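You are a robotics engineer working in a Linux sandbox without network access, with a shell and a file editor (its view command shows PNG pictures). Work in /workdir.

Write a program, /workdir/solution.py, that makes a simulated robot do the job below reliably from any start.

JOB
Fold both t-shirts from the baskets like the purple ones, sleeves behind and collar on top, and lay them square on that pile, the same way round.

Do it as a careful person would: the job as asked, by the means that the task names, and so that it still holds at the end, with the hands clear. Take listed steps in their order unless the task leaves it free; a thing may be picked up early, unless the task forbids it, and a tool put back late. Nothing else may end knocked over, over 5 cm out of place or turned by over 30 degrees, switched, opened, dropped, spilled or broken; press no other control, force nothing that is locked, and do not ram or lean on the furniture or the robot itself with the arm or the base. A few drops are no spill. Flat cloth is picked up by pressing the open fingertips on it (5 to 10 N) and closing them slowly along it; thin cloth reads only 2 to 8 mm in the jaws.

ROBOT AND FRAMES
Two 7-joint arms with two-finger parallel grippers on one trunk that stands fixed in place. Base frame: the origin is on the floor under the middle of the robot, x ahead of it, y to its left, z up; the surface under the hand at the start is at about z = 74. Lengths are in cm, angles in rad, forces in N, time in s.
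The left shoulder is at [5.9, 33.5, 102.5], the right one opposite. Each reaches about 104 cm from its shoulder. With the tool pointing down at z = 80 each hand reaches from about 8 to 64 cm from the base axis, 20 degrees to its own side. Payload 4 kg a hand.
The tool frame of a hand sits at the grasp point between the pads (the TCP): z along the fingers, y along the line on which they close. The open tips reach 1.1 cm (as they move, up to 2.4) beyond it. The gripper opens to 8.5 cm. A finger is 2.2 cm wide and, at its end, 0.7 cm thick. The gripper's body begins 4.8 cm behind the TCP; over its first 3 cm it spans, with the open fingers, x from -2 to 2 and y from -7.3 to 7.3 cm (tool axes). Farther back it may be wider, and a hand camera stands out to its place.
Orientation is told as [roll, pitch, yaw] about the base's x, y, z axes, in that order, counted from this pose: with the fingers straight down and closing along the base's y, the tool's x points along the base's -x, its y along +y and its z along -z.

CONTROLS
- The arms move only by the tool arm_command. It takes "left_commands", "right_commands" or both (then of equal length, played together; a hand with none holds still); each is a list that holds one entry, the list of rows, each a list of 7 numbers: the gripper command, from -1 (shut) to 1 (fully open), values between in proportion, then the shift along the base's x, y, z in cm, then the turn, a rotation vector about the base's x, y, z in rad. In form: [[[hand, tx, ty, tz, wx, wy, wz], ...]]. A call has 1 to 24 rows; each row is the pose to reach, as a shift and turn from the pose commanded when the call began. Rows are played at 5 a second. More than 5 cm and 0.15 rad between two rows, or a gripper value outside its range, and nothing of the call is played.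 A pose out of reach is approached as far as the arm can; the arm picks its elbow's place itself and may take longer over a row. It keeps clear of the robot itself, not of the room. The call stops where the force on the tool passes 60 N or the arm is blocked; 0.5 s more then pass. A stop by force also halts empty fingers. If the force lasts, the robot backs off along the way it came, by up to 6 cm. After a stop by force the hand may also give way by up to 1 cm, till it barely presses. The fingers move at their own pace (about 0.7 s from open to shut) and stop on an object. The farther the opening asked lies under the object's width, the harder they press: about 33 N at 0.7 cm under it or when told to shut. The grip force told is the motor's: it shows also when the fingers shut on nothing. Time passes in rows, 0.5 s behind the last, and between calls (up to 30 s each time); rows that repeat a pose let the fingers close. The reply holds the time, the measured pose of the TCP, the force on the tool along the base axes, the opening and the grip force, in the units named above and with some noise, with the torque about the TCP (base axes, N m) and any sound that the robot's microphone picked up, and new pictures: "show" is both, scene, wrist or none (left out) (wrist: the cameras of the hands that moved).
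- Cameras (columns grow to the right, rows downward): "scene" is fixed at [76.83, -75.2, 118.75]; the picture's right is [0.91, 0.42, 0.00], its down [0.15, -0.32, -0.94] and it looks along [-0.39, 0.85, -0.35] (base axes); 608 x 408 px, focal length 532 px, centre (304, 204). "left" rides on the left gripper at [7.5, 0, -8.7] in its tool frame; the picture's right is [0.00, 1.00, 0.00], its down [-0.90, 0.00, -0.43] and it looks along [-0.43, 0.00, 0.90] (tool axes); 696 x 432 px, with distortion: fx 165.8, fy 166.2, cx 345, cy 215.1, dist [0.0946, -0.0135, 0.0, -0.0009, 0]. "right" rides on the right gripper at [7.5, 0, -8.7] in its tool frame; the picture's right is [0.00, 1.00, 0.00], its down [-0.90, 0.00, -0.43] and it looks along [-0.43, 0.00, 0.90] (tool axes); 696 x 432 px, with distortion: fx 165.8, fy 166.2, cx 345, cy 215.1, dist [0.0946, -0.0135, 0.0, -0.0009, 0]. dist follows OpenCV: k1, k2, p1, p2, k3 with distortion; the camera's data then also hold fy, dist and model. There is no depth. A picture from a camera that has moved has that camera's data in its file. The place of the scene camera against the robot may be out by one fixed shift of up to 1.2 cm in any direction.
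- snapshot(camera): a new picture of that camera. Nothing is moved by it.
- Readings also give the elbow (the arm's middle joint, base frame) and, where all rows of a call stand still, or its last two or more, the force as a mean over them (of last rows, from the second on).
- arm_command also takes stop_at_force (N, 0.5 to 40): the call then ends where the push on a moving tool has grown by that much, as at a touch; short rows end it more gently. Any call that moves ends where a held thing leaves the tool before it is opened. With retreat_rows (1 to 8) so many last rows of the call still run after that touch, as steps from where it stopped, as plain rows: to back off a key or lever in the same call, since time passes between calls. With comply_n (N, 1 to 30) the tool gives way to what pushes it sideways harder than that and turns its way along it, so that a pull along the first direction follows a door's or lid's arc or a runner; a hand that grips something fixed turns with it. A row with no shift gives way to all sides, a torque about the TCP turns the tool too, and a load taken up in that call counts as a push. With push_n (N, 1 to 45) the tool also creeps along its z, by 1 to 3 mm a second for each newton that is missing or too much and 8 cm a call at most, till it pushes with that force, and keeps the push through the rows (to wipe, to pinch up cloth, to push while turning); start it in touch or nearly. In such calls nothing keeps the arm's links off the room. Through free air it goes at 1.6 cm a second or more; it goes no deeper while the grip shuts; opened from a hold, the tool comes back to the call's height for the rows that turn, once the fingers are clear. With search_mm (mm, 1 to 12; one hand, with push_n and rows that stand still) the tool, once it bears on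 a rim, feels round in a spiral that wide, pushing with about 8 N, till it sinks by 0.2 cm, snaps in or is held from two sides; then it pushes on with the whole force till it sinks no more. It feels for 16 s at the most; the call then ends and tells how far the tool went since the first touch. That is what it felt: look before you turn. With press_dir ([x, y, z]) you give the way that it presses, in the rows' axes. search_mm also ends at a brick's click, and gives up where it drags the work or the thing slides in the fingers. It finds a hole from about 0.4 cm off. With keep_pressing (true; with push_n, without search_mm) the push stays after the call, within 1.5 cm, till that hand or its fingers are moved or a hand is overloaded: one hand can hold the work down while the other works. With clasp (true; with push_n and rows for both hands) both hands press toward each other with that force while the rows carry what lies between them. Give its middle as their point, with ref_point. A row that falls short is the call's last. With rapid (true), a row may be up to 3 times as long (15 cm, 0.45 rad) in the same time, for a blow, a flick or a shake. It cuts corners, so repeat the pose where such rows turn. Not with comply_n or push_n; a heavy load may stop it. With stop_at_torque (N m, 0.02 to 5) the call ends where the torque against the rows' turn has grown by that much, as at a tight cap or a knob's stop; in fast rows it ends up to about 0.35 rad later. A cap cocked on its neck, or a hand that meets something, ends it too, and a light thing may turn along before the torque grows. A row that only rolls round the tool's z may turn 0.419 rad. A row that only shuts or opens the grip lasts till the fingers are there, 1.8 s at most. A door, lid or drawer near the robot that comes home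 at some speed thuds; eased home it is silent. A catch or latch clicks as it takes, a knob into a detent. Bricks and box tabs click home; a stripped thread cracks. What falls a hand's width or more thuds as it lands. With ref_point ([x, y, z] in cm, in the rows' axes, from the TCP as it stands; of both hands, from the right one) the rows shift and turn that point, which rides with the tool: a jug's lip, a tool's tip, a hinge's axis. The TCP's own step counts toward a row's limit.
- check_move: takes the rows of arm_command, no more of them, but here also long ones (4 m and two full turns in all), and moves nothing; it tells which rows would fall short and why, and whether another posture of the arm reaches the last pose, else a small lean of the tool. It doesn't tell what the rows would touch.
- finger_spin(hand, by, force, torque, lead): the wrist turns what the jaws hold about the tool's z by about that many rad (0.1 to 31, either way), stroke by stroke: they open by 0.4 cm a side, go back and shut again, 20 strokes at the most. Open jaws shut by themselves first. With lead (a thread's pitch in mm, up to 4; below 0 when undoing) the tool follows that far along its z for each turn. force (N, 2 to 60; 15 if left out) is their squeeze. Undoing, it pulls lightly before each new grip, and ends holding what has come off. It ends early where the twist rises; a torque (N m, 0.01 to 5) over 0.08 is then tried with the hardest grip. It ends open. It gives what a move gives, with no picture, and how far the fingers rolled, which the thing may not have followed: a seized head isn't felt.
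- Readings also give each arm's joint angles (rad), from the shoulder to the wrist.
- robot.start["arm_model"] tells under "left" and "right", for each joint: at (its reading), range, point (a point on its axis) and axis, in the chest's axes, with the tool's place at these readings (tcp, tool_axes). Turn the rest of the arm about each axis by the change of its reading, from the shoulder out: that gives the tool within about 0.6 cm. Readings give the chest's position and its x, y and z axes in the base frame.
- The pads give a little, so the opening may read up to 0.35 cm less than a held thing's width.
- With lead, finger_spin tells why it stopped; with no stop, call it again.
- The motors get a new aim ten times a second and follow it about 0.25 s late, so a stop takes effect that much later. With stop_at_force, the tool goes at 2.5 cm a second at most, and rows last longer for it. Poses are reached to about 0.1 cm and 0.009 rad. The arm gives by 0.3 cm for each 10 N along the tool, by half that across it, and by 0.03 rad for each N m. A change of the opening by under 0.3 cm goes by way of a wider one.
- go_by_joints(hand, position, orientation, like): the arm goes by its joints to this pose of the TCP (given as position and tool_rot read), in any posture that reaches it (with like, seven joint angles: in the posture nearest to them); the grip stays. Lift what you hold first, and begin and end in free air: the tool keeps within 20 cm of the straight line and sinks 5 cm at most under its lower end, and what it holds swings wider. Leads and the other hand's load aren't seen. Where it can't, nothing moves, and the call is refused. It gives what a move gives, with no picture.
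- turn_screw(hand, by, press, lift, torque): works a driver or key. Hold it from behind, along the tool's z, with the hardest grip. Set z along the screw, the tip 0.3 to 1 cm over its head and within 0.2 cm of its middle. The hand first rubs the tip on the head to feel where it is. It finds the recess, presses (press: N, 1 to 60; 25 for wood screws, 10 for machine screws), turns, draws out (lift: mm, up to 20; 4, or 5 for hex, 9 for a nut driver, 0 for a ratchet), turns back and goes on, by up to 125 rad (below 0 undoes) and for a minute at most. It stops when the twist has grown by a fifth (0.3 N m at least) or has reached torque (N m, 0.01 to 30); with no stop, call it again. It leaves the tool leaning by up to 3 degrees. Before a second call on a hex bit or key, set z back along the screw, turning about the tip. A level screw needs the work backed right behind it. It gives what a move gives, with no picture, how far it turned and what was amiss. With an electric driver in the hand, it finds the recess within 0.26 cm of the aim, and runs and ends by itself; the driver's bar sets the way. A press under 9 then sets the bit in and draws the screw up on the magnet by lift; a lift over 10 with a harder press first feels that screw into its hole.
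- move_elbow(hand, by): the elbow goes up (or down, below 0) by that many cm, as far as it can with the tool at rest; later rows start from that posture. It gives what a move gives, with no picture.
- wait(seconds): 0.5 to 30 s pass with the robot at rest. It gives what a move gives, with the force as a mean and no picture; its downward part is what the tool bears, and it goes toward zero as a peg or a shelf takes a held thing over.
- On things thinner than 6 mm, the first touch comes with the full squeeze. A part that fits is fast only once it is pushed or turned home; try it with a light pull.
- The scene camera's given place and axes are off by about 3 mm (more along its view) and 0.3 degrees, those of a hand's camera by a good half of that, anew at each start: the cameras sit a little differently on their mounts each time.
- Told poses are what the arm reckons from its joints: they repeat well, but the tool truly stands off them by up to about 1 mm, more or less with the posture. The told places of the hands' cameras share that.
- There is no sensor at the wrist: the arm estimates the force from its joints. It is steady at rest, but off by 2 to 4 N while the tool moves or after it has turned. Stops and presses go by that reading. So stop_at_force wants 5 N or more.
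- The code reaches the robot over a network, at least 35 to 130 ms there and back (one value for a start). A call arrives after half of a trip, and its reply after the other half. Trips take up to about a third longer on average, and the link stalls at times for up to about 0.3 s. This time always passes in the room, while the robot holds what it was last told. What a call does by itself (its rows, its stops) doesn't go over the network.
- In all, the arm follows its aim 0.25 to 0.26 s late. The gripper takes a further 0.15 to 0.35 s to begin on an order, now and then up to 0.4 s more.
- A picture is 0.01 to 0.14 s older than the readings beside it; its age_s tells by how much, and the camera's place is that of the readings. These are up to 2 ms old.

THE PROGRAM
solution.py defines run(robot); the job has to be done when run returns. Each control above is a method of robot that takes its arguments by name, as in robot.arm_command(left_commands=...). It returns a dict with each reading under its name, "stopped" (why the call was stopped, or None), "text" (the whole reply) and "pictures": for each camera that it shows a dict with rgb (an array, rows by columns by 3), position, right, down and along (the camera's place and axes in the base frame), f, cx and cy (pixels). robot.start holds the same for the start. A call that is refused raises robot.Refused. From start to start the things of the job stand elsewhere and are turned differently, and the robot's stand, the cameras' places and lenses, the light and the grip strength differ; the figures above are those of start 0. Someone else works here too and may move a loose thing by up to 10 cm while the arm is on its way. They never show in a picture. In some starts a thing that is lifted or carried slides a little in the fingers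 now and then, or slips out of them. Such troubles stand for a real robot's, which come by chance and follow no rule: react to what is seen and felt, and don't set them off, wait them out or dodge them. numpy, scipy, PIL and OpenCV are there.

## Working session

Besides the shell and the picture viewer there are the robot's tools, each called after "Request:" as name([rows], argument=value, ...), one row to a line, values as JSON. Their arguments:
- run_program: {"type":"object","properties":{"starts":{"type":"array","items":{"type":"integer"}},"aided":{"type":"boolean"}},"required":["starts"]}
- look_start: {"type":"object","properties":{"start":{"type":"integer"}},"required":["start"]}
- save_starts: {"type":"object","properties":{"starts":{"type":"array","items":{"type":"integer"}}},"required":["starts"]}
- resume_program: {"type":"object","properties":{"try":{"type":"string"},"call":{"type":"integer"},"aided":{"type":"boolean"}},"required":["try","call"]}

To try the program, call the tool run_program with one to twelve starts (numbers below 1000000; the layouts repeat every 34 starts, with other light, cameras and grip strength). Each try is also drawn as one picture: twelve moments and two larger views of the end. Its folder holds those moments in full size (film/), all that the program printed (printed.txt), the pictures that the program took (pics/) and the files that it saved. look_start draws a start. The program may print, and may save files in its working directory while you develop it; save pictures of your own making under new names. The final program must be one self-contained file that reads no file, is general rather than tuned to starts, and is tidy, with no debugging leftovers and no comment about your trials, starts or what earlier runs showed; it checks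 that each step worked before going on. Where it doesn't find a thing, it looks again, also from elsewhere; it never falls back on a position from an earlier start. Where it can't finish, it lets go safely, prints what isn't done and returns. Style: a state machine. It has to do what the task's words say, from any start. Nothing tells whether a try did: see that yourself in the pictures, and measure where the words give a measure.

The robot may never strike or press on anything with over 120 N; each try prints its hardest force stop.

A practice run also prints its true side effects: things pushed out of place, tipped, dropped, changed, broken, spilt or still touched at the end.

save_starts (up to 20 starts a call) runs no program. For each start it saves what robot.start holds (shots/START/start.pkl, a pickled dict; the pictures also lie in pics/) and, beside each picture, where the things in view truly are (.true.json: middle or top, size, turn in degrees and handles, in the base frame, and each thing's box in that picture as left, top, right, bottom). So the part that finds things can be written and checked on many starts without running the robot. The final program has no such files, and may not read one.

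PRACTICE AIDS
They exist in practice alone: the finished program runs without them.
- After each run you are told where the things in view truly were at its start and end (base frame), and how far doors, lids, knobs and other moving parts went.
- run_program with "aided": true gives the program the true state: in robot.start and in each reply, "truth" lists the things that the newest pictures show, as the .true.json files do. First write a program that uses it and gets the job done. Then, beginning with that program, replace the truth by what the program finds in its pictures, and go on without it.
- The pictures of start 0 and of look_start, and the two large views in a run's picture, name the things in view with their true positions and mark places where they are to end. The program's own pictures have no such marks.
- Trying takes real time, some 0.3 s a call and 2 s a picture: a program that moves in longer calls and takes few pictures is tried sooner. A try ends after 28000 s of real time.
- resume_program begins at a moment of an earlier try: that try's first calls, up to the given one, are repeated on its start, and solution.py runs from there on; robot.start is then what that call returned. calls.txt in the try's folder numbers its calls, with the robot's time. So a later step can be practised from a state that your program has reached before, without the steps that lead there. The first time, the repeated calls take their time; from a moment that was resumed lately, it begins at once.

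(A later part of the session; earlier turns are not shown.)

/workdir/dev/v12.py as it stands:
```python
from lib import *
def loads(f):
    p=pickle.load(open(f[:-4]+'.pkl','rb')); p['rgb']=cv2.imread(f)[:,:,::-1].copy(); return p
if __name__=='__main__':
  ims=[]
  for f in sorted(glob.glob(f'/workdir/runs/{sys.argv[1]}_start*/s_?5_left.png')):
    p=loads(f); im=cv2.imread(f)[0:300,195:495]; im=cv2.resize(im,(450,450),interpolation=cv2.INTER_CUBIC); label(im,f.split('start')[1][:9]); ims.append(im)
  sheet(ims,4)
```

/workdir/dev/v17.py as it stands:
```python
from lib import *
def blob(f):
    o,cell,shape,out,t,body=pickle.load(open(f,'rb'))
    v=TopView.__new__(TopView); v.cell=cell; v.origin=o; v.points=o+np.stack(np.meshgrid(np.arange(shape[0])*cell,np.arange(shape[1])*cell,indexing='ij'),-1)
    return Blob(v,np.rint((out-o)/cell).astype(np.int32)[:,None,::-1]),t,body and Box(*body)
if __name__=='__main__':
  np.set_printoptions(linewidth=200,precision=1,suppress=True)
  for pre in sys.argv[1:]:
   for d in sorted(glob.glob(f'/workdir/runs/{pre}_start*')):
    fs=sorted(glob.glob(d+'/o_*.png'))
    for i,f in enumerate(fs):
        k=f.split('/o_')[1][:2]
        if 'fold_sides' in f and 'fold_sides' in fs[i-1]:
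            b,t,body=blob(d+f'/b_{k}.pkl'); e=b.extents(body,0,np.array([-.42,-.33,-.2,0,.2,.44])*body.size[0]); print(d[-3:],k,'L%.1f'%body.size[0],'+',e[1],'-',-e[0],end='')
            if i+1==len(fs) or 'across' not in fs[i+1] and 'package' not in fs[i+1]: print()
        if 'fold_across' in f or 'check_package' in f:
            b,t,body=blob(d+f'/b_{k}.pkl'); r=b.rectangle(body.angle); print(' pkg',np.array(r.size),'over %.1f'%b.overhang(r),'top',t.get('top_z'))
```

```bash
cd /workdir; cat dev/brief.sh; cat dev/seq.py; cat dev/hook.py; for s in 483 484; do echo == $s; grep -v "pile \|grips" runs/017_start$s/log.txt | cut -c1-170 | head -70; done
```

```text
#!/bin/bash
cd /workdir/runs
for d in $1_start*; do echo "=== ${d#*start}: $(grep '^\[' $d/log.txt | awk '{printf "%s ", $1}' | sed 's/\[inspect\] //g; s/lay_by_//g; s/[][]//g; s/survey make_room next_shirt //') $(tail -1 $d/log.txt | cut -d'|' -f1)"; grep 'TROUBLE\|Error\|LIMIT' $d/log.txt | sed 's/Trouble//; s/; the commanded pose.*\(["'"'"']\))/\1/' | cut -c1-${2:-170}; done
import cv2,glob,sys,re,numpy as np
# usage: seq.py prefix size first-pattern starts...
pre,S,pat=sys.argv[1],int(sys.argv[2]),sys.argv[3]; rows=[]
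for s in sys.argv[4:]:
    fs=sorted(glob.glob(f'/workdir/runs/{pre}_start{s}/o_*.png'))
    if pat.startswith('='): fs=[f for f in fs if re.search(pat[1:],f)]
    else:
        i=[k for k,f in enumerate(fs) if re.search(pat,f)]; fs=fs[i[0]:] if i else []
    ims=[]
    for f in fs[:1800//S]:
        im=cv2.imread(f); p=(240-im.shape[0])//2; im=cv2.resize(cv2.copyMakeBorder(im,p,p,p,p,0),(S,S),interpolation=cv2.INTER_AREA); cv2.putText(im,s+f.split('/o')[1][:-4].replace('lay_by_',''),(2,12),0,0.4,(0,0,255),1); ims.append(im)
    if ims: rows.append(np.hstack(ims))
W=max(r.shape[1] for r in rows)
cv2.imwrite('/workdir/view/a.jpg',np.vstack([cv2.copyMakeBorder(r,0,0,0,W-r.shape[1],0) for r in rows]),[cv2.IMWRITE_JPEG_QUALITY,90])

import os, time, traceback, pickle
START=int(os.getcwd().split('start')[-1].split('_')[0]) if 'start' in os.getcwd() else -1
MOCK='mock' in os.getcwd()
T0=time.time()
def log(*a):
    with open('log.txt','a') as f: f.write(' '.join(map(str,a))+'\n')
class Spy:
    def __init__(s,r):
        s.r=r; s.start=r.start; s.Refused=r.Refused; s.truth={}; s.n=0; s.last=r.start; s.keep(r.start); s.rec=[]
    def keep(s,rep):
        if 'left_position' in rep: s.last=rep
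        for t in rep.get('truth',[]) or []:
            nm=t['name']
            if 'purple' in nm: nm='pile%d'%(t['centre'][2]>76)
            s.truth[nm]=t
        return rep
    def __getattr__(s,k):
        f=getattr(s.r,k)
        def g(*a,**kw):
            s.n+=1; rep=s.keep(f(*a,**kw))
            s.rec.append((s.n,k,kw,{x:y for x,y in rep.items() if x!='pictures'}))
            if rep.get('stopped') or 'short' in rep.get('text',''): log('   !!',s.n,k,rep.get('stopped'),[l[:250] for l in rep['text'].split('\n') if 'short' in l])
            return rep
        return g
    def log(s,tag):
        r=s.last; o=f"[{tag}] #{s.n} t={r.get('time')} real={time.time()-T0:.0f}"
        for h in HANDS: o+=f" | {np.round(r[h+'_position'],1).tolist()} F{r[h+'_ft_force']} w{r[h+'_gripper_width']}"
        log(o)
        pickle.dump(s.rec,open('rec.pkl','wb'))
== 483
[survey] #0 t=0.0 real=0 | [46.3, 51.4, 107.7] F[0.0, 0.0, 0.0] w8.5 | [37.0, 6.6, 101.5] F[0.0, 0.0, 0.0] w8.5
[make_room] #5 t=7.9 real=29 | [46.4, 58.2, 112.3] F[-0.7, 0.7, -1.9] w8.5 | [46.4, 10.2, 112.3] F[-0.2, -4.2, -0.6] w8.5
[next_shirt] #14 t=23.9 real=304 | [44.0, 75.0, 108.4] F[0.5, 4.2, -2.6] w8.5 | [24.8, -1.8, 105.3] F[-0.5, -0.7, -0.7] w8.46
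   seen 1 c[38.5 72.5] area 358 rect [18.6 20.8] a-13.9 c[37.9 71.7] over 2.7 print False | top 81.7 open 0.24 neck [38.2, 61.1, 74.5]
[lay_by_one_end] #17 t=32.9 real=324 | [30.2, 70.9, 105.2] F[1.7, 2.7, -2.4] w8.5 | [44.0, -44.9, 108.4] F[-0.6, 0.0, -1.4] w8.46
[inspect] #27 t=57.9 real=1114 | [34.2, 45.8, 86.0] F[0.4, 1.3, -0.3] w3.51 | [44.0, -44.9, 108.4] F[-0.2, 0.0, 0.4] w8.46
   seen 2 c[50.6 31.8] area 515 rect [29.4 17. ] a-37.2 c[51.2 31. ] over 9.6 print False | top 79.1 open 0.36 neck [48.9, 27.4, 74.2]
[lay_by_two_ends] #31 t=65.9 real=1139 | [43.0, 44.0, 112.1] F[0.1, 0.8, 2.1] w8.46 | [35.1, 18.6, 110.7] F[-0.6, 0.1, 0.8] w8.46
[inspect] #39 t=89.9 real=1771 | [29.6, 51.0, 90.0] F[1.2, -2.5, -0.7] w3.47 | [30.0, 14.8, 90.0] F[0.7, 0.1, -0.4] w3.55
   seen 3 c[42.4 33.2] area 1186 rect [35.5 31.9] a14.9 c[43.  34.4] over 5.9 print False | top 76.8 open 0.79 neck [30.5, 26.9, 74.2]
[lay_by_two_ends] #43 t=93.7 real=1783 | [43.0, 44.0, 112.1] F[-1.7, -0.9, 0.3] w8.5 | [35.1, 18.7, 110.7] F[0.0, -1.2, -1.2] w8.46
[inspect] #51 t=119.3 real=2197 | [29.5, 53.4, 89.9] F[0.0, 0.9, 0.6] w3.51 | [30.0, 12.5, 89.9] F[0.7, 0.4, -1.5] w3.47
   seen 4 c[36.9 34.4] area 867 rect [26. 32.] a-1.7 c[38.2 35.7] over 9.3 print False | top 78.4 open 0.57 neck [45.2, 46.4, 74.2]
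[lay_by_two_ends] #54 t=122.1 real=2202 | [43.1, 43.9, 112.2] F[1.1, 2.0, -0.8] w8.46 | [35.1, 18.6, 110.8] F[-1.3, 0.3, -1.7] w8.5
[lay_by_one_end] #54 t=122.1 real=2202 | [43.1, 43.9, 112.2] F[1.1, 2.0, -0.8] w8.46 | [35.1, 18.6, 110.8] F[-1.3, 0.3, -1.7] w8.5
[inspect] #65 t=156.6 real=2422 | [34.2, 46.0, 85.9] F[-1.7, 0.6, -0.9] w3.55 | [44.0, -44.9, 108.5] F[0.0, 1.1, 0.0] w8.5
   seen 5 c[53.2 33.7] area 421 rect [38.1 10.3] a-26.3 c[52.9 33.6] over 6.1 print False | top 79.8 open 0.31 neck [54.3, 25.7, 75.2]
[lay_by_two_ends] #70 t=168.6 real=2442 | [43.0, 44.0, 112.1] F[-2.4, -1.7, 0.1] w8.5 | [35.2, 18.6, 110.8] F[-1.5, -1.0, -1.1] w8.5
[inspect] #78 t=194.2 real=2676 | [29.3, 53.4, 89.9] F[-2.1, 0.2, 2.3] w3.51 | [30.2, 12.5, 90.0] F[0.7, -0.2, -2.1] w3.51
   seen 6 c[40.6 31. ] area 1044 rect [29.6 33.8] a2.6 c[42.4 29.1] over 9.2 print False | top 77.7 open 0.7 neck [52.4, 19.4, 74.2]
[lay_by_two_ends] #82 t=198.6 real=2686 | [42.9, 43.9, 112.2] F[-0.2, 0.3, 3.1] w8.5 | [35.1, 18.6, 110.8] F[0.2, -1.5, -1.3] w8.5
[inspect] #90 t=223.6 real=2881 | [30.0, 53.5, 89.9] F[-0.4, -1.5, -1.0] w3.55 | [29.4, 12.4, 89.8] F[-0.7, 0.6, 1.2] w3.47
   seen 7 c[39.7 30.2] area 1000 rect [29.  31.9] a-8.3 c[40.6 29.3] over 9.2 print False | top 76.8 open 0.68 neck [39.1, 32.4, 74.6]
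[lay_by_hem] #94 t=228.5 real=2889 | [43.0, 43.9, 112.2] F[0.2, -0.9, -1.3] w8.46 | [35.1, 18.5, 110.8] F[-0.8, -1.3, 0.5] w8.5
[inspect] #101 t=251.3 real=3043 | [67.2, 47.6, 85.6] F[1.5, 0.1, -1.5] w3.55 | [66.5, 18.2, 85.2] F[-0.3, -1.2, 2.0] w3.47
   seen 8 c[48.  32.7] area 1399 rect [41.8 32. ] a-1.3 c[48.3 32.6] over 3.9 print True | top 77.2 open 0.92 neck [26.8, 33.8, 74.2]
[lay_by_hem] #105 t=255.9 real=3050 | [43.0, 44.0, 112.0] F[0.7, 1.1, 0.0] w8.46 | [35.1, 18.6, 110.8] F[0.0, -0.7, 0.2] w8.5
[inspect] #112 t=278.4 real=3183 | [61.1, 19.3, 85.6] F[1.3, -3.1, -0.6] w3.51 | [32.3, 19.3, 85.7] F[0.0, 0.2, 0.3] w3.47
   seen 9 c[45.9 34.9] area 1110 rect [31.5 33.9] a2.7 c[45.2 34.3] over 5.2 print True | top 78.0 open 0.74 neck [45.3, 47.2, 74.2]
[lay_by_hem] #115 t=282.2 real=3191 | [43.0, 44.0, 112.2] F[0.2, -0.7, -1.4] w8.46 | [35.1, 18.6, 110.9] F[-0.5, -2.5, -0.1] w8.46
[inspect] #122 t=307.5 real=3374 | [67.1, 47.1, 85.6] F[0.1, 0.5, -0.6] w3.55 | [66.4, 18.8, 85.4] F[0.3, -1.9, -0.2] w3.47
   seen 10 c[48.6 34. ] area 1313 rect [38.7 31.7] a-0.1 c[49.4 34.3] over 7.0 print False | top 76.6 open 0.88 neck [28.7, 35.3, 74.6]
[lay_by_hem] #125 t=311.2 real=3383 | [43.0, 43.9, 112.1] F[0.7, 0.1, -2.4] w8.5 | [35.2, 18.6, 110.8] F[-0.5, -1.8, 0.6] w8.5
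[inspect] #132 t=332.3 real=3540 | [67.2, 47.5, 85.3] F[0.1, -1.1, -1.6] w3.47 | [66.4, 18.4, 85.3] F[0.5, -0.7, 1.5] w3.55
   seen 11 c[49.  34.5] area 1342 rect [38.7 32. ] a-5.3 c[49.5 34.3] over 6.1 print False | top 77.5 open 0.9 neck [29.1, 34.9, 74.4]
[fold_sides] #135 t=336.0 real=3546 | [43.1, 43.9, 112.2] F[0.2, 0.9, -0.9] w8.5 | [35.1, 18.6, 110.8] F[-0.4, -1.0, 1.8] w8.5
   seen 12 c[49.2 30.7] area 1023 rect [39.3 26. ] a2.0 c[49.6 31. ] over 3.5 print False | top 77.5 open 0.68 neck [29.5, 35.1, 74.2]
   seen 13 c[49.9 34.3] area 741 rect [39.9 18.6] a-3.8 c[49.8 34.4] over 1.4 print False | top 78.1 open 0.5 neck [29.8, 35.2, 74.2]
[fold_across] #153 t=381.7 real=3849 | [43.0, 44.0, 112.1] F[0.9, -2.0, -1.7] w8.46 | [35.1, 18.6, 111.0] F[-0.4, -1.2, -0.1] w8.5
[check_package] #159 t=398.3 real=3986 | [41.9, 42.7, 87.2] F[0.3, 0.2, -0.8] w3.47 | [40.4, 26.7, 87.6] F[0.7, -1.4, -0.3] w3.55
   seen 14 c[41.  34.7] area 408 rect [21.9 19. ] a-6.9 c[40.8 34.7] over 0.8 print False | top 80.2 open 0.29 neck [29.8, 35.2, 74.2]
[fetch_pile] #162 t=400.6 real=3997 | [39.6, 49.4, 104.2] F[0.3, -0.9, -0.7] w8.5 | [34.4, 24.0, 103.2] F[-0.7, -1.6, -0.6] w8.5
[stack] #186 t=439.6 real=4084 | [38.3, 64.3, 106.0] F[-0.6, -2.3, -0.7] w8.5 | [38.3, 14.2, 105.8] F[-0.5, -0.7, -0.3] w8.5
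[check_stack] #193 t=462.3 real=4413 | [51.9, 46.5, 89.2] F[0.9, -1.8, 0.3] w3.51 | [52.2, 29.8, 88.6] F[-1.2, 1.4, 1.4] w3.51
   seen 15 c[66.3 38.6] area 482 rect [23.3 21. ] a1.5 c[66.2 38.5] over 1.5 print True | top 81.7 open 0.33 neck [77.9, 38.3, 78.3]
   TRUTH [{'name': 'yellow t-shirt', 'centre': [65.2, 39.0, 79.4], 'corners': [[55.2, 29.5, 79.4], [72.7, 26.5, 78.8], [76.3, 49.2, 78.7], [55.7, 47.9, 79.9]], 'top_z': 8
[return_pile] #198 t=477.7 real=4432 | [59.4, 49.7, 107.4] F[-0.8, -1.3, -0.4] w8.5 | [51.4, 21.0, 106.5] F[-0.6, 2.0, -2.2] w8.5
   !! 234 arm_command stopped in row 2 (left hand): the force on the tool changed by as much as was asked; the commanded pose now lies on the row's line, as far along as 
[recover] #234 t=555.7 real=5310 | [67.2, 52.6, 80.4] F[-2.0, 0.0, 3.7] w0.0 | [38.1, 13.6, 105.5] F[0.1, -0.8, -0.5] w8.5
LIMIT
[end] #234 t=555.7 real=5310 | [67.2, 52.6, 80.4] F[-2.0, 0.0, 3.7] w0.0 | [38.1, 13.6, 105.5] F[0.1, -0.8, -0.5] w8.5
== 484
[survey] #0 t=0.0 real=0 | [49.3, 53.8, 100.4] F[0.0, 0.0, 0.0] w8.52 | [37.6, 1.6, 102.3] F[0.0, 0.0, 0.0] w8.52
[make_room] #5 t=8.1 real=28 | [52.5, 51.2, 112.4] F[-1.2, 1.9, -4.2] w8.52 | [52.6, 3.3, 112.4] F[0.8, 3.4, 6.5] w8.52
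[next_shirt] #16 t=26.9 real=194 | [43.9, 68.5, 108.4] F[-2.3, 0.1, -4.0] w8.52 | [50.3, -11.5, 105.2] F[1.5, -0.2, -0.2] w8.52
   seen 1 c[59.9 65.9] area 364 rect [18.3 21.2] a-13.0 c[59.3 65. ] over 3.0 print False | top 81.7 open 0.24 neck [59.6, 54.2, 74.5]
[lay_by_one_end] #18 t=30.4 real=202 | [51.2, 64.5, 105.2] F[-1.8, 1.2, -5.0] w8.52 | [44.0, -45.0, 108.4] F[1.3, 0.5, 1.1] w8.52
[inspect] #28 t=57.5 real=929 | [51.2, 39.5, 85.8] F[0.8, -0.4, -1.2] w3.48 | [44.0, -45.0, 108.4] F[0.4, -1.0, 0.4] w8.52
   seen 2 c[69.6 24.9] area 624 rect [34.8 19.1] a-32.9 c[69.1 25.1] over 6.8 print False | top 79.4 open 0.43 neck [66.2, 22.7, 74.2]
[lay_by_two_ends] #31 t=61.4 real=943 | [59.2, 37.4, 111.3] F[0.9, -3.0, -1.1] w8.52 | [54.0, 12.1, 110.5] F[1.5, 1.1, 1.2] w8.52
[inspect] #39 t=86.7 real=1487 | [51.2, 47.0, 89.9] F[-1.4, -0.8, -1.3] w3.48 | [51.2, 5.9, 90.0] F[-1.1, 0.7, -0.1] w3.53
   seen 3 c[63.1 28.5] area 1078 rect [30.7 32.1] a8.0 c[64.2 29.7] over 7.5 print False | top 77.4 open 0.72 neck [57.9, 26.3, 74.2]
[lay_by_hem] #42 t=89.8 real=1497 | [59.2, 37.4, 111.2] F[1.5, -0.3, -1.9] w8.52 | [54.0, 12.2, 110.4] F[-1.1, 1.2, -0.7] w8.52
[inspect] #49 t=110.2 real=1790 | [87.7, 40.9, 85.4] F[1.0, 1.2, -1.5] w3.53 | [87.0, 11.6, 84.7] F[0.5, 2.9, -2.4] w3.48
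   seen 4 c[69.7 27.2] area 1403 rect [41.6 32.7] a-1.4 c[70.  27.3] over 4.6 print False | top 77.0 open 0.92 neck [48.5, 27.8, 74.2]
[fold_sides] #52 t=114.5 real=1802 | [59.2, 37.5, 111.2] F[0.0, 0.4, -2.0] w8.47 | [54.0, 12.1, 110.4] F[-0.7, 1.4, 0.4] w8.47
   seen 5 c[69.4 24.4] area 1111 rect [41.8 25.8] a1.5 c[70.  24.6] over 3.8 print False | top 77.5 open 0.74 neck [48.6, 28.2, 74.2]
   seen 6 c[70.1 28.4] area 706 rect [42.3 16.5] a-4.0 c[70.2 28.4] over 1.6 print False | top 77.9 open 0.48 neck [48.7, 27.3, 74.2]
[fold_across] #70 t=157.2 real=2181 | [59.2, 37.5, 111.3] F[0.5, 1.4, -0.8] w8.52 | [54.0, 12.2, 110.5] F[-1.8, 0.0, 1.0] w8.52
[check_package] #76 t=175.2 real=2402 | [56.6, 36.5, 86.8] F[1.5, -0.2, -2.3] w3.53 | [55.2, 21.5, 86.6] F[2.8, 2.7, -3.2] w3.48
   seen 7 c[59.6 28.8] area 342 rect [20.1 16.8] a-5.0 c[59.6 28.7] over 1.4 print False | top 79.3 open 0.24 neck [49.2, 27.2, 74.2]
[start_over] #79 t=177.5 real=2409 | [52.7, 40.2, 103.3] F[-0.7, -0.1, -3.4] w8.52 | [50.2, 14.9, 102.9] F[0.4, -0.1, 0.4] w8.52
[inspect] #79 t=177.5 real=2409 | [52.7, 40.2, 103.3] F[-0.7, -0.1, -3.4] w8.52 | [50.2, 14.9, 102.9] F[0.4, -0.1, 0.4] w8.52
   seen 8 c[59.5 28.9] area 338 rect [19.7 16.7] a-4.8 c[59.5 28.8] over 1.4 print False | top 79.3 open 0.24 neck [49.2, 27.2, 74.2]
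[lay_by_one_end] #82 t=180.1 real=2415 | [59.2, 37.5, 111.2] F[0.1, -1.9, -1.9] w8.52 | [54.1, 12.2, 110.5] F[-1.1, 0.9, 0.0] w8.52
[inspect] #91 t=207.2 real=2583 | [51.3, 39.5, 85.8] F[2.2, 1.0, 2.8] w3.48 | [44.0, -45.0, 108.4] F[-2.4, -2.6, 2.0] w8.52
   seen 9 c[70.5 25.3] area 565 rect [39.5 15.3] a-37.9 c[70.6 25. ] over 4.1 print False | top 79.5 open 0.39 neck [57.7, 37.5, 74.2]
[lay_by_two_ends] #94 t=211.2 real=2592 | [59.1, 37.4, 111.2] F[1.8, 1.3, 0.6] w8.52 | [54.0, 12.2, 110.5] F[0.8, -0.1, -0.2] w8.52
[inspect] #102 t=236.9 real=2765 | [51.0, 46.9, 89.8] F[-3.3, -0.7, 0.2] w3.53 | [51.6, 5.8, 89.8] F[-1.5, -3.1, 1.5] w3.55
   seen 10 c[59.4 26.3] area 732 rect [18.7 39. ] a-2.4 c[59.9 25.9] over 4.7 print False | top 77.6 open 0.5 neck [55.2, 45.7, 74.8]
[lay_by_two_ends] #105 t=239.8 real=2771 | [59.2, 37.3, 111.2] F[0.4, -1.2, -2.7] w8.52 | [54.0, 12.2, 110.5] F[-2.8, -1.4, 2.8] w8.52
[inspect] #113 t=264.4 real=2925 | [50.7, 42.8, 89.8] F[3.0, -1.7, -0.8] w3.55 | [51.8, 10.0, 89.9] F[-2.1, 0.9, -2.3] w3.55
   seen 11 c[62.5 28.7] area 896 rect [29.7 30.8] a2.0 c[63.8 29.3] over 4.5 print True | top 78.5 open 0.59 neck [70.2, 41.9, 74.5]
[lay_by_hem] #116 t=268.9 real=2932 | [59.2, 37.5, 111.2] F[1.4, 0.0, -0.7] w8.47 | [54.0, 12.1, 110.6] F[-1.4, 4.5, -1.2] w8.52
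[inspect] #123 t=293.6 real=3138 | [87.7, 41.0, 85.3] F[1.4, -0.5, -2.5] w3.53 | [87.4, 11.1, 84.8] F[0.6, 3.7, -0.1] w3.53
   seen 12 c[73.8 29.5] area 950 rect [30.  31.5] a2.7 c[72.3 30.7] over 5.1 print True | top 77.5 open 0.64 neck [65.2, 41.6, 74.2]
[lay_by_two_ends] #126 t=297.9 real=3147 | [59.2, 37.4, 111.2] F[1.8, 0.5, 0.2] w8.52 | [54.0, 12.1, 110.5] F[0.7, 3.0, -0.4] w8.47
[inspect] #134 t=324.9 real=3340 | [50.9, 47.0, 89.8] F[-1.7, 0.6, 0.8] w3.48 | [51.6, 6.0, 89.7] F[-2.4, 1.3, 0.0] w3.48
   seen 13 c[61.9 29.4] area 1068 rect [31.7 31.2] a7.9 c[62.9 30.2] over 8.6 print True | top 77.4 open 0.72 neck [58.0, 27.2, 74.2]
[lay_by_hem] #137 t=328.1 real=3346 | [59.2, 37.4, 111.2] F[-0.8, -1.6, 1.9] w8.52 | [54.0, 12.2, 110.6] F[0.5, 1.3, 1.0] w8.52
[inspect] #144 t=351.3 real=3497 | [87.7, 40.6, 85.1] F[-1.9, 1.0, -0.4] w3.55 | [87.2, 11.5, 84.6] F[1.0, 4.6, -1.2] w3.48
   seen 14 c[68.9 27.7] area 1427 rect [42.2 32.5] a-3.5 c[69.3 27.6] over 5.6 print True | top 76.7 open 0.94 neck [47.6, 27.2, 74.2]
[lay_by_hem] #147 t=355.0 real=3504 | [59.2, 37.6, 111.4] F[-3.5, -1.3, -0.2] w8.52 | [54.0, 12.2, 110.7] F[-0.1, 2.5, 0.3] w8.52
[inspect] #154 t=376.4 real=3655 | [81.6, 13.6, 85.2] F[-1.1, 1.4, 0.5] w3.48 | [52.3, 13.6, 84.6] F[0.6, 2.7, -0.9] w3.53
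   seen 15 c[68.1 28.3] area 1147 rect [31.5 34.7] a-0.4 c[67.8 27.5] over 4.4 print True | top 78.1 open 0.76 neck [69.2, 42.8, 74.2]
[lay_by_hem] #158 t=381.7 real=3664 | [59.2, 37.5, 111.2] F[-1.4, -1.3, 1.8] w8.47 | [54.0, 12.2, 110.6] F[0.2, 1.2, 1.7] w8.52
   !! 163 arm_command stopped in row 17 (left hand): the held thing left the tool; the commanded pose is now the measured one []
TROUBLE lay_by_hem Trouble('stopped in row 17 (left hand): the held thing left the tool; the commanded pose is now the measured one') [[49, 41, 119, 14, -1, 0, 0], [49, 1
[recover] #163 t=400.8 real=3793 | [48.7, 40.6, 121.0] F[-1.6, 1.0, 2.1] w0.0 | [47.0, 12.5, 118.8] F[-1.8, 2.3, -2.2] w0.29
[inspect] #168 t=419.0 real=3934 | [44.0, 68.4, 108.5] F[-0.9, -1.2, 0.2] w8.52 | [50.7, 38.6, 85.6] F[0.1, 2.1, 1.5] w3.48
   seen 16 c[70.9 26.1] area 626 rect [38.  16.1] a-19.8 c[70.6 25.6] over 7.9 print False | top 77.9 open 0.42 neck [78.4, 10.9, 74.2]
[lay_by_two_ends] #172 t=434.7 real=3955 | [59.1, 37.5, 111.1] F[0.3, 1.6, 1.5] w8.52 | [53.9, 12.2, 110.5] F[-0.3, 3.3, -1.0] w8.52
[inspect] #180 t=457.2 real=4216 | [51.2, 46.9, 89.9] F[0.4, -0.8, 0.4] w3.48 | [51.4, 6.0, 90.0] F[-1.4, -0.7, 3.5] w3.55
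   seen 17 c[60.1 25.6] area 915 rect [21.3 40.7] a-8.0 c[60.  26.3] over 7.4 print False | top 78.2 open 0.61 neck [49.5, 5.8, 75.4]
[lay_by_two_ends] #183 t=460.1 real=4222 | [59.2, 37.5, 111.3] F[1.6, 1.2, -0.5] w8.52 | [53.9, 12.2, 110.4] F[-1.2, 0.5, 3.0] w8.47
[inspect] #191 t=484.8 real=4387 | [51.6, 47.0, 89.9] F[1.1, 0.9, -0.6] w3.48 | [51.0, 5.9, 89.9] F[-1.7, -2.5, -0.2] w3.48
   seen 18 c[61.3 27.3] area 812 rect [23.4 32.1] a4.5 c[62.2 27.7] over 7.7 print False | top 78.3 open 0.55 neck [66.8, 14.7, 74.2]
[lay_by_two_ends] #194 t=487.9 real=4395 | [59.2, 37.4, 111.1] F[-0.2, -0.9, 1.5] w8.52 | [54.0, 12.2, 110.5] F[-0.1, -2.2, -0.5] w8.52
[inspect] #202 t=513.5 real=4881 | [51.2, 46.9, 89.9] F[-0.9, -0.3, 1.5] w3.53 | [51.4, 6.0, 89.9] F[-2.7, -0.8, -2.7] w3.48
   seen 19 c[64.5 24.2] area 1059 rect [30.4 32.6] a-4.5 c[65.3 23.5] over 9.3 print False | top 77.0 open 0.72 neck [60.3, 24.4, 74.6]
[lay_by_hem] #205 t=517.4 real=4894 | [59.2, 37.4, 111.2] F[0.9, -1.1, -0.7] w8.52 | [54.0, 12.2, 110.5] F[0.6, 1.1, 1.2] w8.52
[inspect] #212 t=537.4 real=5246 | [87.8, 40.9, 85.3] F[1.1, -0.6, -0.4] w3.53 | [87.2, 11.3, 84.8] F[1.0, 3.0, -1.9] w3.48
LIMIT
[end] #212 t=537.4 real=5246 | [87.8, 40.9, 85.3] F[1.1, -0.6, -0.4] w3.53 | [87.2, 11.3, 84.8] F[1.0, 3.0, -1.9] w3.48
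```

```bash
cd /workdir; dev/brief.sh 017 120; python3 dev/seq.py 017 130 . 483 484 494 492 476
```

```text
=== 476: one_end two_ends hem fold_sides fold_across check_package fetch_pile stack check_stack return_pile next_shirt one_end two_ends recover one_end two_ends two_ends two_ends two_ends hem fold_sides fold_across end  [end] #237 t=557.1 real=5650 
TROUBLE lay_by_two_ends ('the fingers shut on nothing') [[46, 29, 81, 0, 0, -42, 4], [78, -1, 81, 9, 19, 65, 4]]
LIMIT
=== 478: one_end two_ends hem hem fold_sides fold_across check_package fetch_pile stack check_stack return_pile next_shirt one_end two_ends hem fold_sides recover recover one_end two_ends two_ends two_ends one_end end  [end] #242 t=577.1 real=5608 
TROUBLE fold_sides ('a hand fell short of its pose') [[59, -29, 78, 12, -35, -71, 3], [87, -19, 76, 27, 0, 0, 3]]
TROUBLE recover ('a hand fell short of its pose') [[58, -29, 83, 11, -37, -70, 4], [87, -19, 83, 27, 0, 0, 4]]
LIMIT
=== 480: one_end two_ends two_ends two_ends hem fold_sides fold_across check_package fetch_pile stack check_stack next_shirt one_end two_ends hem fold_sides fold_across check_package fetch_pile stack recover check_stack recover recover recover check_stack next_shirt tidy_up end  [end] #216 t=498.7 real=4497 
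TROUBLE stack ('stopped in row 4 (left hand): the arm was blocked (forearm on something outside)' [[61, 42, 83, 48, 38, 
TROUBLE check_stack ('a hand fell short of its pose') [[62, 42, 97, 35, 27, 71, 8], [59, 24, 97, 35, 35, -42, 8]]
TROUBLE recover ('a hand fell short of its pose') [[62, 42, 98, 35, 26, 70, 4], [59, 24, 97, 35, 35, -42, 4]]
TROUBLE recover ('a hand fell short of its pose') [[62, 42, 100, 35, 26, 70, 4], [59, 24, 102, 35, 35, -42, 4]]
=== 483: one_end two_ends two_ends two_ends one_end two_ends two_ends hem hem hem hem fold_sides fold_across check_package fetch_pile stack check_stack return_pile recover end  [end] #234 t=555.7 real=5310 
TROUBLE return_pile ("stopped in row 2 (left hand): the force on the tool changed by as much as was asked" [[67, 53, 78,
LIMIT
=== 484: one_end two_ends hem fold_sides fold_across check_package start_over one_end two_ends two_ends hem two_ends hem hem hem recover two_ends two_ends two_ends hem end  [end] #212 t=537.4 real=5246 
TROUBLE lay_by_hem ('stopped in row 17 (left hand): the held thing left the tool' [[49, 41, 119, 14, -1, 0, 0], [49, 12,
LIMIT
=== 485: one_end two_ends hem fold_sides fold_across check_package fetch_pile stack check_stack return_pile next_shirt one_end two_ends recover one_end two_ends hem fold_sides fold_across check_package fetch_pile stack check_stack next_shirt tidy_up end  [end] #220 t=486.1 real=5197 
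TROUBLE lay_by_two_ends ('the fingers shut on nothing') [[45, 10, 81, 0, 0, -30, 4], [76, -19, 81, 4, -2, -61, 4]]
=== 488: one_end two_ends hem fold_sides fold_across check_package fetch_pile stack check_stack return_pile next_shirt one_end two_ends hem fold_sides fold_across check_package fetch_pile stack check_stack return_pile next_shirt end  [end] #236 t=527.5 real=5370 
LIMIT
=== 492: one_end two_ends hem fold_sides fold_across check_package fetch_pile stack check_stack return_pile next_shirt one_end two_ends two_ends hem two_ends two_ends hem fold_sides fold_across end  [end] #244 t=546.2 real=5237 
LIMIT
=== 494: one_end two_ends hem fold_sides fold_across check_package fetch_pile stack recover return_pile two_ends one_end two_ends two_ends two_ends hem hem hem hem end  [end] #249 t=602.4 real=5305 
TROUBLE stack ('a hand fell short of its pose') [[106, 15, 103, 85, -12, 83, 0], [107, 2, 103, 79, 26, -74, 0]]
LIMIT
=== 501: one_end two_ends hem fold_sides fold_across check_package fetch_pile stack check_stack return_pile next_shirt one_end two_ends two_ends hem fold_sides recover one_end two_ends two_ends two_ends hem end  [end] #242 t=569.6 real=5416 
TROUBLE fold_sides ('a hand fell short of its pose') [[81, -5, 82, 16, -68, -18, 4], [52, 2, 83, 2, -20, -2, 4]]
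LIMIT
=== 506: one_end two_ends hem fold_sides fold_across check_package fetch_pile stack check_stack return_pile next_shirt one_end two_ends two_ends two_ends hem fold_sides fold_across check_package start_over one_end end  [end] #254 t=593.3 real=5769 
LIMIT
=== 508: one_end two_ends hem fold_sides fold_across check_package fetch_pile stack check_stack return_pile next_shirt one_end two_ends recover one_end two_ends two_ends two_ends hem end  [end] #245 t=548.5 real=5317 
TROUBLE lay_by_two_ends ('the fingers shut on nothing') [[51, 31, 81, 0, 0, -46, 4], [82, 1, 81, 18, 23, 57, 4]]
LIMIT
```

View /workdir/view/a.jpg

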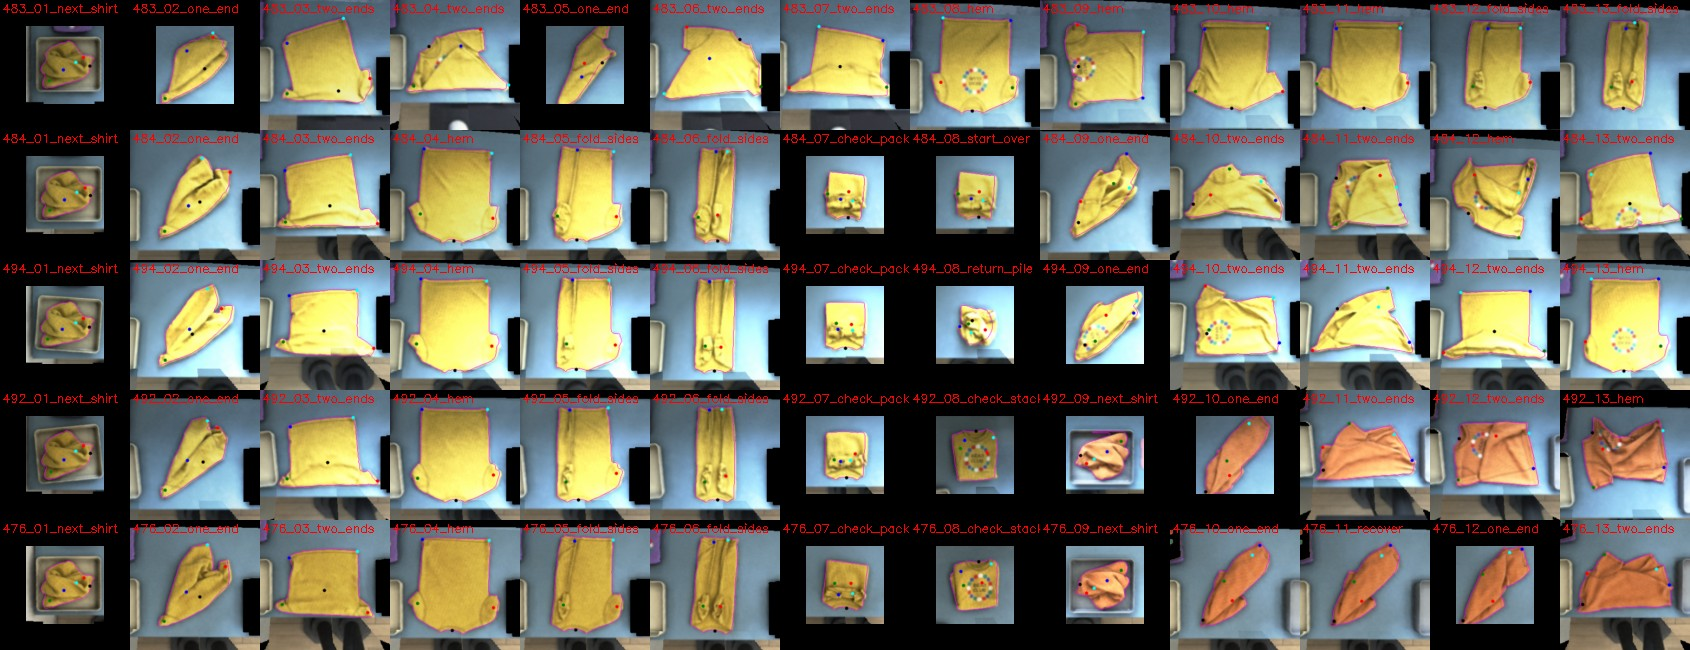

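```bash
cd /workdir; cat runs/019_start480/log.txt | cut -c1-420; cat dev/v21.py; cat dev/v24.py; ls runs/019_start480
```

```text
start keys ['left_position', 'pictures', 'arm_model']
[look] #0 t=195.1 real=3 | [43.0, 7.0, 111.2] F[-0.7, 0.1, -1.8] w8.47 | [42.9, -15.1, 111.2] F[-0.3, 0.1, 1.1] w8.52
   seen 1 c[52.8 -4.3] area 765 rect [42.8 17.8] a-0.4 c[53.1 -4.3] over 0.9 print False | top 77.8 open 0.51 neck [31.9, -5.1, 74.2] own [[73.6, -2.3, 75.9], [73.8, -6.9, 75.8], [44.2, -7.4, 76.9], [41.5, -0.7, 75.7]]
   -> None
[fold_across] #3 t=196.3 real=11 | [43.0, 6.6, 111.2] F[0.0, 0.3, -0.4] w8.47 | [43.1, -15.3, 111.2] F[-1.0, -0.4, 0.3] w8.52
  travel 36.92311289924648
   grips {'left': [73, 1, 74, 0, -18, 90, 3], 'right': [73, -9, 74, 0, 3, -90, 3]} end {'left': [36, 1, 77, 13, -19, 84, 0], 'right': [36, -9, 77, 29, -7, -90, 0]}
   -> None
[see_package] #9 t=212.8 real=167 | [35.8, 1.7, 86.8] F[0.5, -0.5, 0.2] w3.53 | [35.1, -8.9, 86.1] F[-1.3, -1.0, -0.8] w3.55
   seen 2 c[43.5 -4.4] area 394 rect [21.4 18.3] a1.0 c[43.4 -4.4] over 0.9 print False | top 78.0 open 0.28 neck [32.8, -5.4, 74.2] own [[35.3, -1.4, 74.6], [34.2, -6.2, 74.4], [44.5, -7.8, 76.1], [42.2, -1.0, 75.5]]
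   -> None
[see_pile] #12 t=216.4 real=183 | [36.4, 6.8, 103.2] F[0.4, -1.5, -0.4] w8.52 | [39.1, -15.2, 103.7] F[0.6, 0.0, 0.2] w8.52
   -> None
[stack] #15 t=220.5 real=193 | [43.2, 39.6, 106.3] F[-1.6, -0.3, 0.5] w8.52 | [42.5, 9.4, 105.9] F[-0.9, -0.9, 0.0] w8.52
   grips {'left': [53, 0, 75, 0, 6, 91, 4], 'right': [53, -8, 75, -1, 39, -89, 4]} end {'left': [60, 39, 80, 35, 6, 93, 0], 'right': [61, 31, 80, 43, 47, -67, 0]}
     film 1 [0.72, 0.65] [[43.1, 3.1, 75.7], [43.1, -7.8, 74.4], [44.5, -8.1, 82.8], [43.9, -1.1, 79.8]]
     film 2 [0.67, 0.6] [[53.3, 12.8, 85.9], [53.9, 1.9, 83.6], [54.3, 2.2, 91.8], [53.0, 8.5, 89.7]]
     film 3 [0.67, 0.6] [[73.9, 32.0, 85.5], [75.0, 22.5, 83.8], [74.5, 22.1, 92.0], [72.7, 28.0, 89.5]]
     film 4 [0.67, 0.6] [[83.6, 41.2, 79.4], [84.8, 32.2, 78.3], [84.3, 31.9, 86.5], [82.1, 37.4, 83.6]]
     film 5 [0.67, 0.6] [[78.3, 42.3, 78.8], [80.8, 31.8, 78.4], [73.3, 31.6, 79.1], [74.6, 38.3, 79.1]]
     film 6 [0.67, 0.6] [[76.0, 42.5, 78.9], [78.7, 31.9, 78.7], [71.3, 31.6, 79.1], [72.5, 38.3, 79.1]]
   -> check_stack
[check_stack] #32 t=249.3 real=579 | [56.5, 38.6, 89.6] F[0.1, -0.9, -0.4] w3.48 | [56.6, 29.1, 88.7] F[1.1, -2.5, -1.6] w3.48
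   seen 3 c[69.7 35.8] area 420 rect [22.5 18.7] a1.4 c[69.4 35.9] over 1.3 print True | top 81.5 open 0.3 neck [81.4, 35.6, 77.7] own [[76.1, 42.5, 78.9], [78.7, 31.9, 78.6], [71.3, 31.6, 79.1], [72.6, 38.3, 79.1]]
   TRUTH [{'name': 'yellow t-shirt', 'centre': [69.2, 35.4, 79.5], 'corners': [[58.4, 43.5, 80.1], [60.4, 26.3, 80.1], [81.7, 26.6, 78.2], [80.1, 44.3, 78.4]], 'top_z': 81.5, 'own_corners': [[76.1, 42.5, 78.9], [78.7, 31.9, 78.6], [71.3, 31.6, 79.1], [72.6, 38.3, 79.1]], 'lies_open': 0.3, 'neck': [81.4, 35.6, 77.7]}, {'name': 'folded purple t-shirt', 'centre': [69.4, 34.5, 77.1], 'size': [18.9, 22.9, 2.1], 'yaw': -89
   -> next_shirt
[end] #37 t=266.7 real=607 | [63.6, 42.8, 107.5] F[-1.0, 0.0, 1.1] w8.52 | [55.7, 17.4, 106.6] F[-0.5, -1.5, -0.7] w8.52
from v17 import *
from v12 import loads
np.set_printoptions(linewidth=200,precision=1,suppress=True); ims=[]
for d in sorted(glob.glob(f'/workdir/runs/{sys.argv[1]}_start*')):
    lines=open(d+'/log.txt').read().split('\n'); n=0
    for i,l in enumerate(lines):
        if l.startswith('   TRUTH'):
            n+=1; T=eval(l[9:l.index(' PILE')]); c,a,top=eval(l[l.index(' PILE')+6:]); sh=[t for t in T if 'purple' not in t['name']][0]; P=sorted([t for t in T if 'purple' in t['name']],key=lambda t:-t['centre'][2])
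            B=Box(np.array(P[0]['centre'][:2]),P[0]['yaw']+90,PILE_SIZE); co=B.local(np.array(sh['corners'])); co=co[np.argsort(heading(co))]
            o=''
            if lines[i-1].startswith('   seen'):
                k=int(lines[i-1].split()[1]); b=blob(d+'/b_%02d.pkl'%k)[0]; r=b.rectangle(B.angle); L=B.local(b.outline); o='seen x %.1f %.1f y %.1f %.1f over %.1f a %.0f'%(L[:,0].min(),L[:,0].max(),L[:,1].min(),L[:,1].max(),b.overhang(r),r.angle-B.angle)
                im=cv2.resize(cv2.imread(glob.glob(d+'/o_%02d*'%k)[0]),(230,230),interpolation=cv2.INTER_CUBIC); label(im,d[-3:]+sh['name'][:2]); 
                f=sorted(glob.glob(d+'/s_*4_scene.png'))[n-1]; p=loads(f); rr=vec(*B.centre,79)-p['position']; z=rr@p['along']; u=p['cx']+p['f']*(rr@p['right'])/z; v=p['cy']+p['f']*(rr@p['down'])/z; R=int(p['f']*18/z)
                ims.append(np.hstack([im,cv2.resize(cv2.getRectSubPix(cv2.imread(f),(2*R,2*R),(float(u),float(v))),(230,230),interpolation=cv2.INTER_CUBIC)]))
            print(d[-3:],sh['name'][:2],'est-top',B.local(np.array(c)),'%.0f'%(a-B.angle),'bot',B.local(np.array(P[-1]['centre'])),'c',co.ravel(),'hem',B.local(np.array(sh['own_corners'][:2])).ravel(),'neck',B.local(np.array(sh['neck'])),sh['neck'][2],'top',sh['top_z'],o)
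sheet(ims,4)
import cv2,glob,sys,pickle,numpy as np
# scene film cropped about the hands, then the top views
d=glob.glob(f'/workdir/runs/{sys.argv[1]}_start*')[0]; ims=[]; C=np.array(eval(sys.argv[2])) ; R=float(sys.argv[3])
for f in sorted(glob.glob(d+'/s_f*_scene.png'))+sorted(glob.glob(d+'/s_?4_scene.png')):
    p=pickle.load(open(f[:-3]+'pkl','rb')); rr=C-p['position']; z=rr@p['along']; u=p['cx']+p['f']*(rr@p['right'])/z; v=p['cy']+p['f']*(rr@p['down'])/z; r=int(p['f']*R/z)
    im=cv2.resize(cv2.getRectSubPix(cv2.imread(f),(2*r,2*r),(float(u),float(v))),(300,300),interpolation=cv2.INTER_CUBIC); cv2.putText(im,f.split('/s_')[1][:3],(2,12),0,0.4,(0,0,255),1); ims.append(im)
for f in sorted(glob.glob(d+'/o_*.png')):
    im=cv2.resize(cv2.imread(f),(300,300),interpolation=cv2.INTER_CUBIC); cv2.putText(im,f.split('/o_')[1][:-4],(2,12),0,0.4,(0,0,255),1); ims.append(im)
while len(ims)%6: ims.append(ims[0]*0)
cv2.imwrite('/workdir/view/a.jpg',np.vstack([np.hstack(ims[i:i+6]) for i in range(0,len(ims),6)]),[cv2.IMWRITE_JPEG_QUALITY,88])
b_01.pkl
b_02.pkl
b_03.pkl
calls.txt
film
film.png
log.txt
o_01_look.png
o_02_see_package.png
o_03_check_stack.png
pics
printed.txt
rec.pkl
s_14_scene.pkl
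s_14_scene.png
s_f01_scene.pkl
s_f01_scene.png
s_f02_scene.pkl
s_f02_scene.png
s_f03_scene.pkl
s_f03_scene.png
s_f04_scene.pkl
s_f04_scene.png
s_f05_scene.pkl
s_f05_scene.png
s_f06_scene.pkl
s_f06_scene.png
solution.py
```

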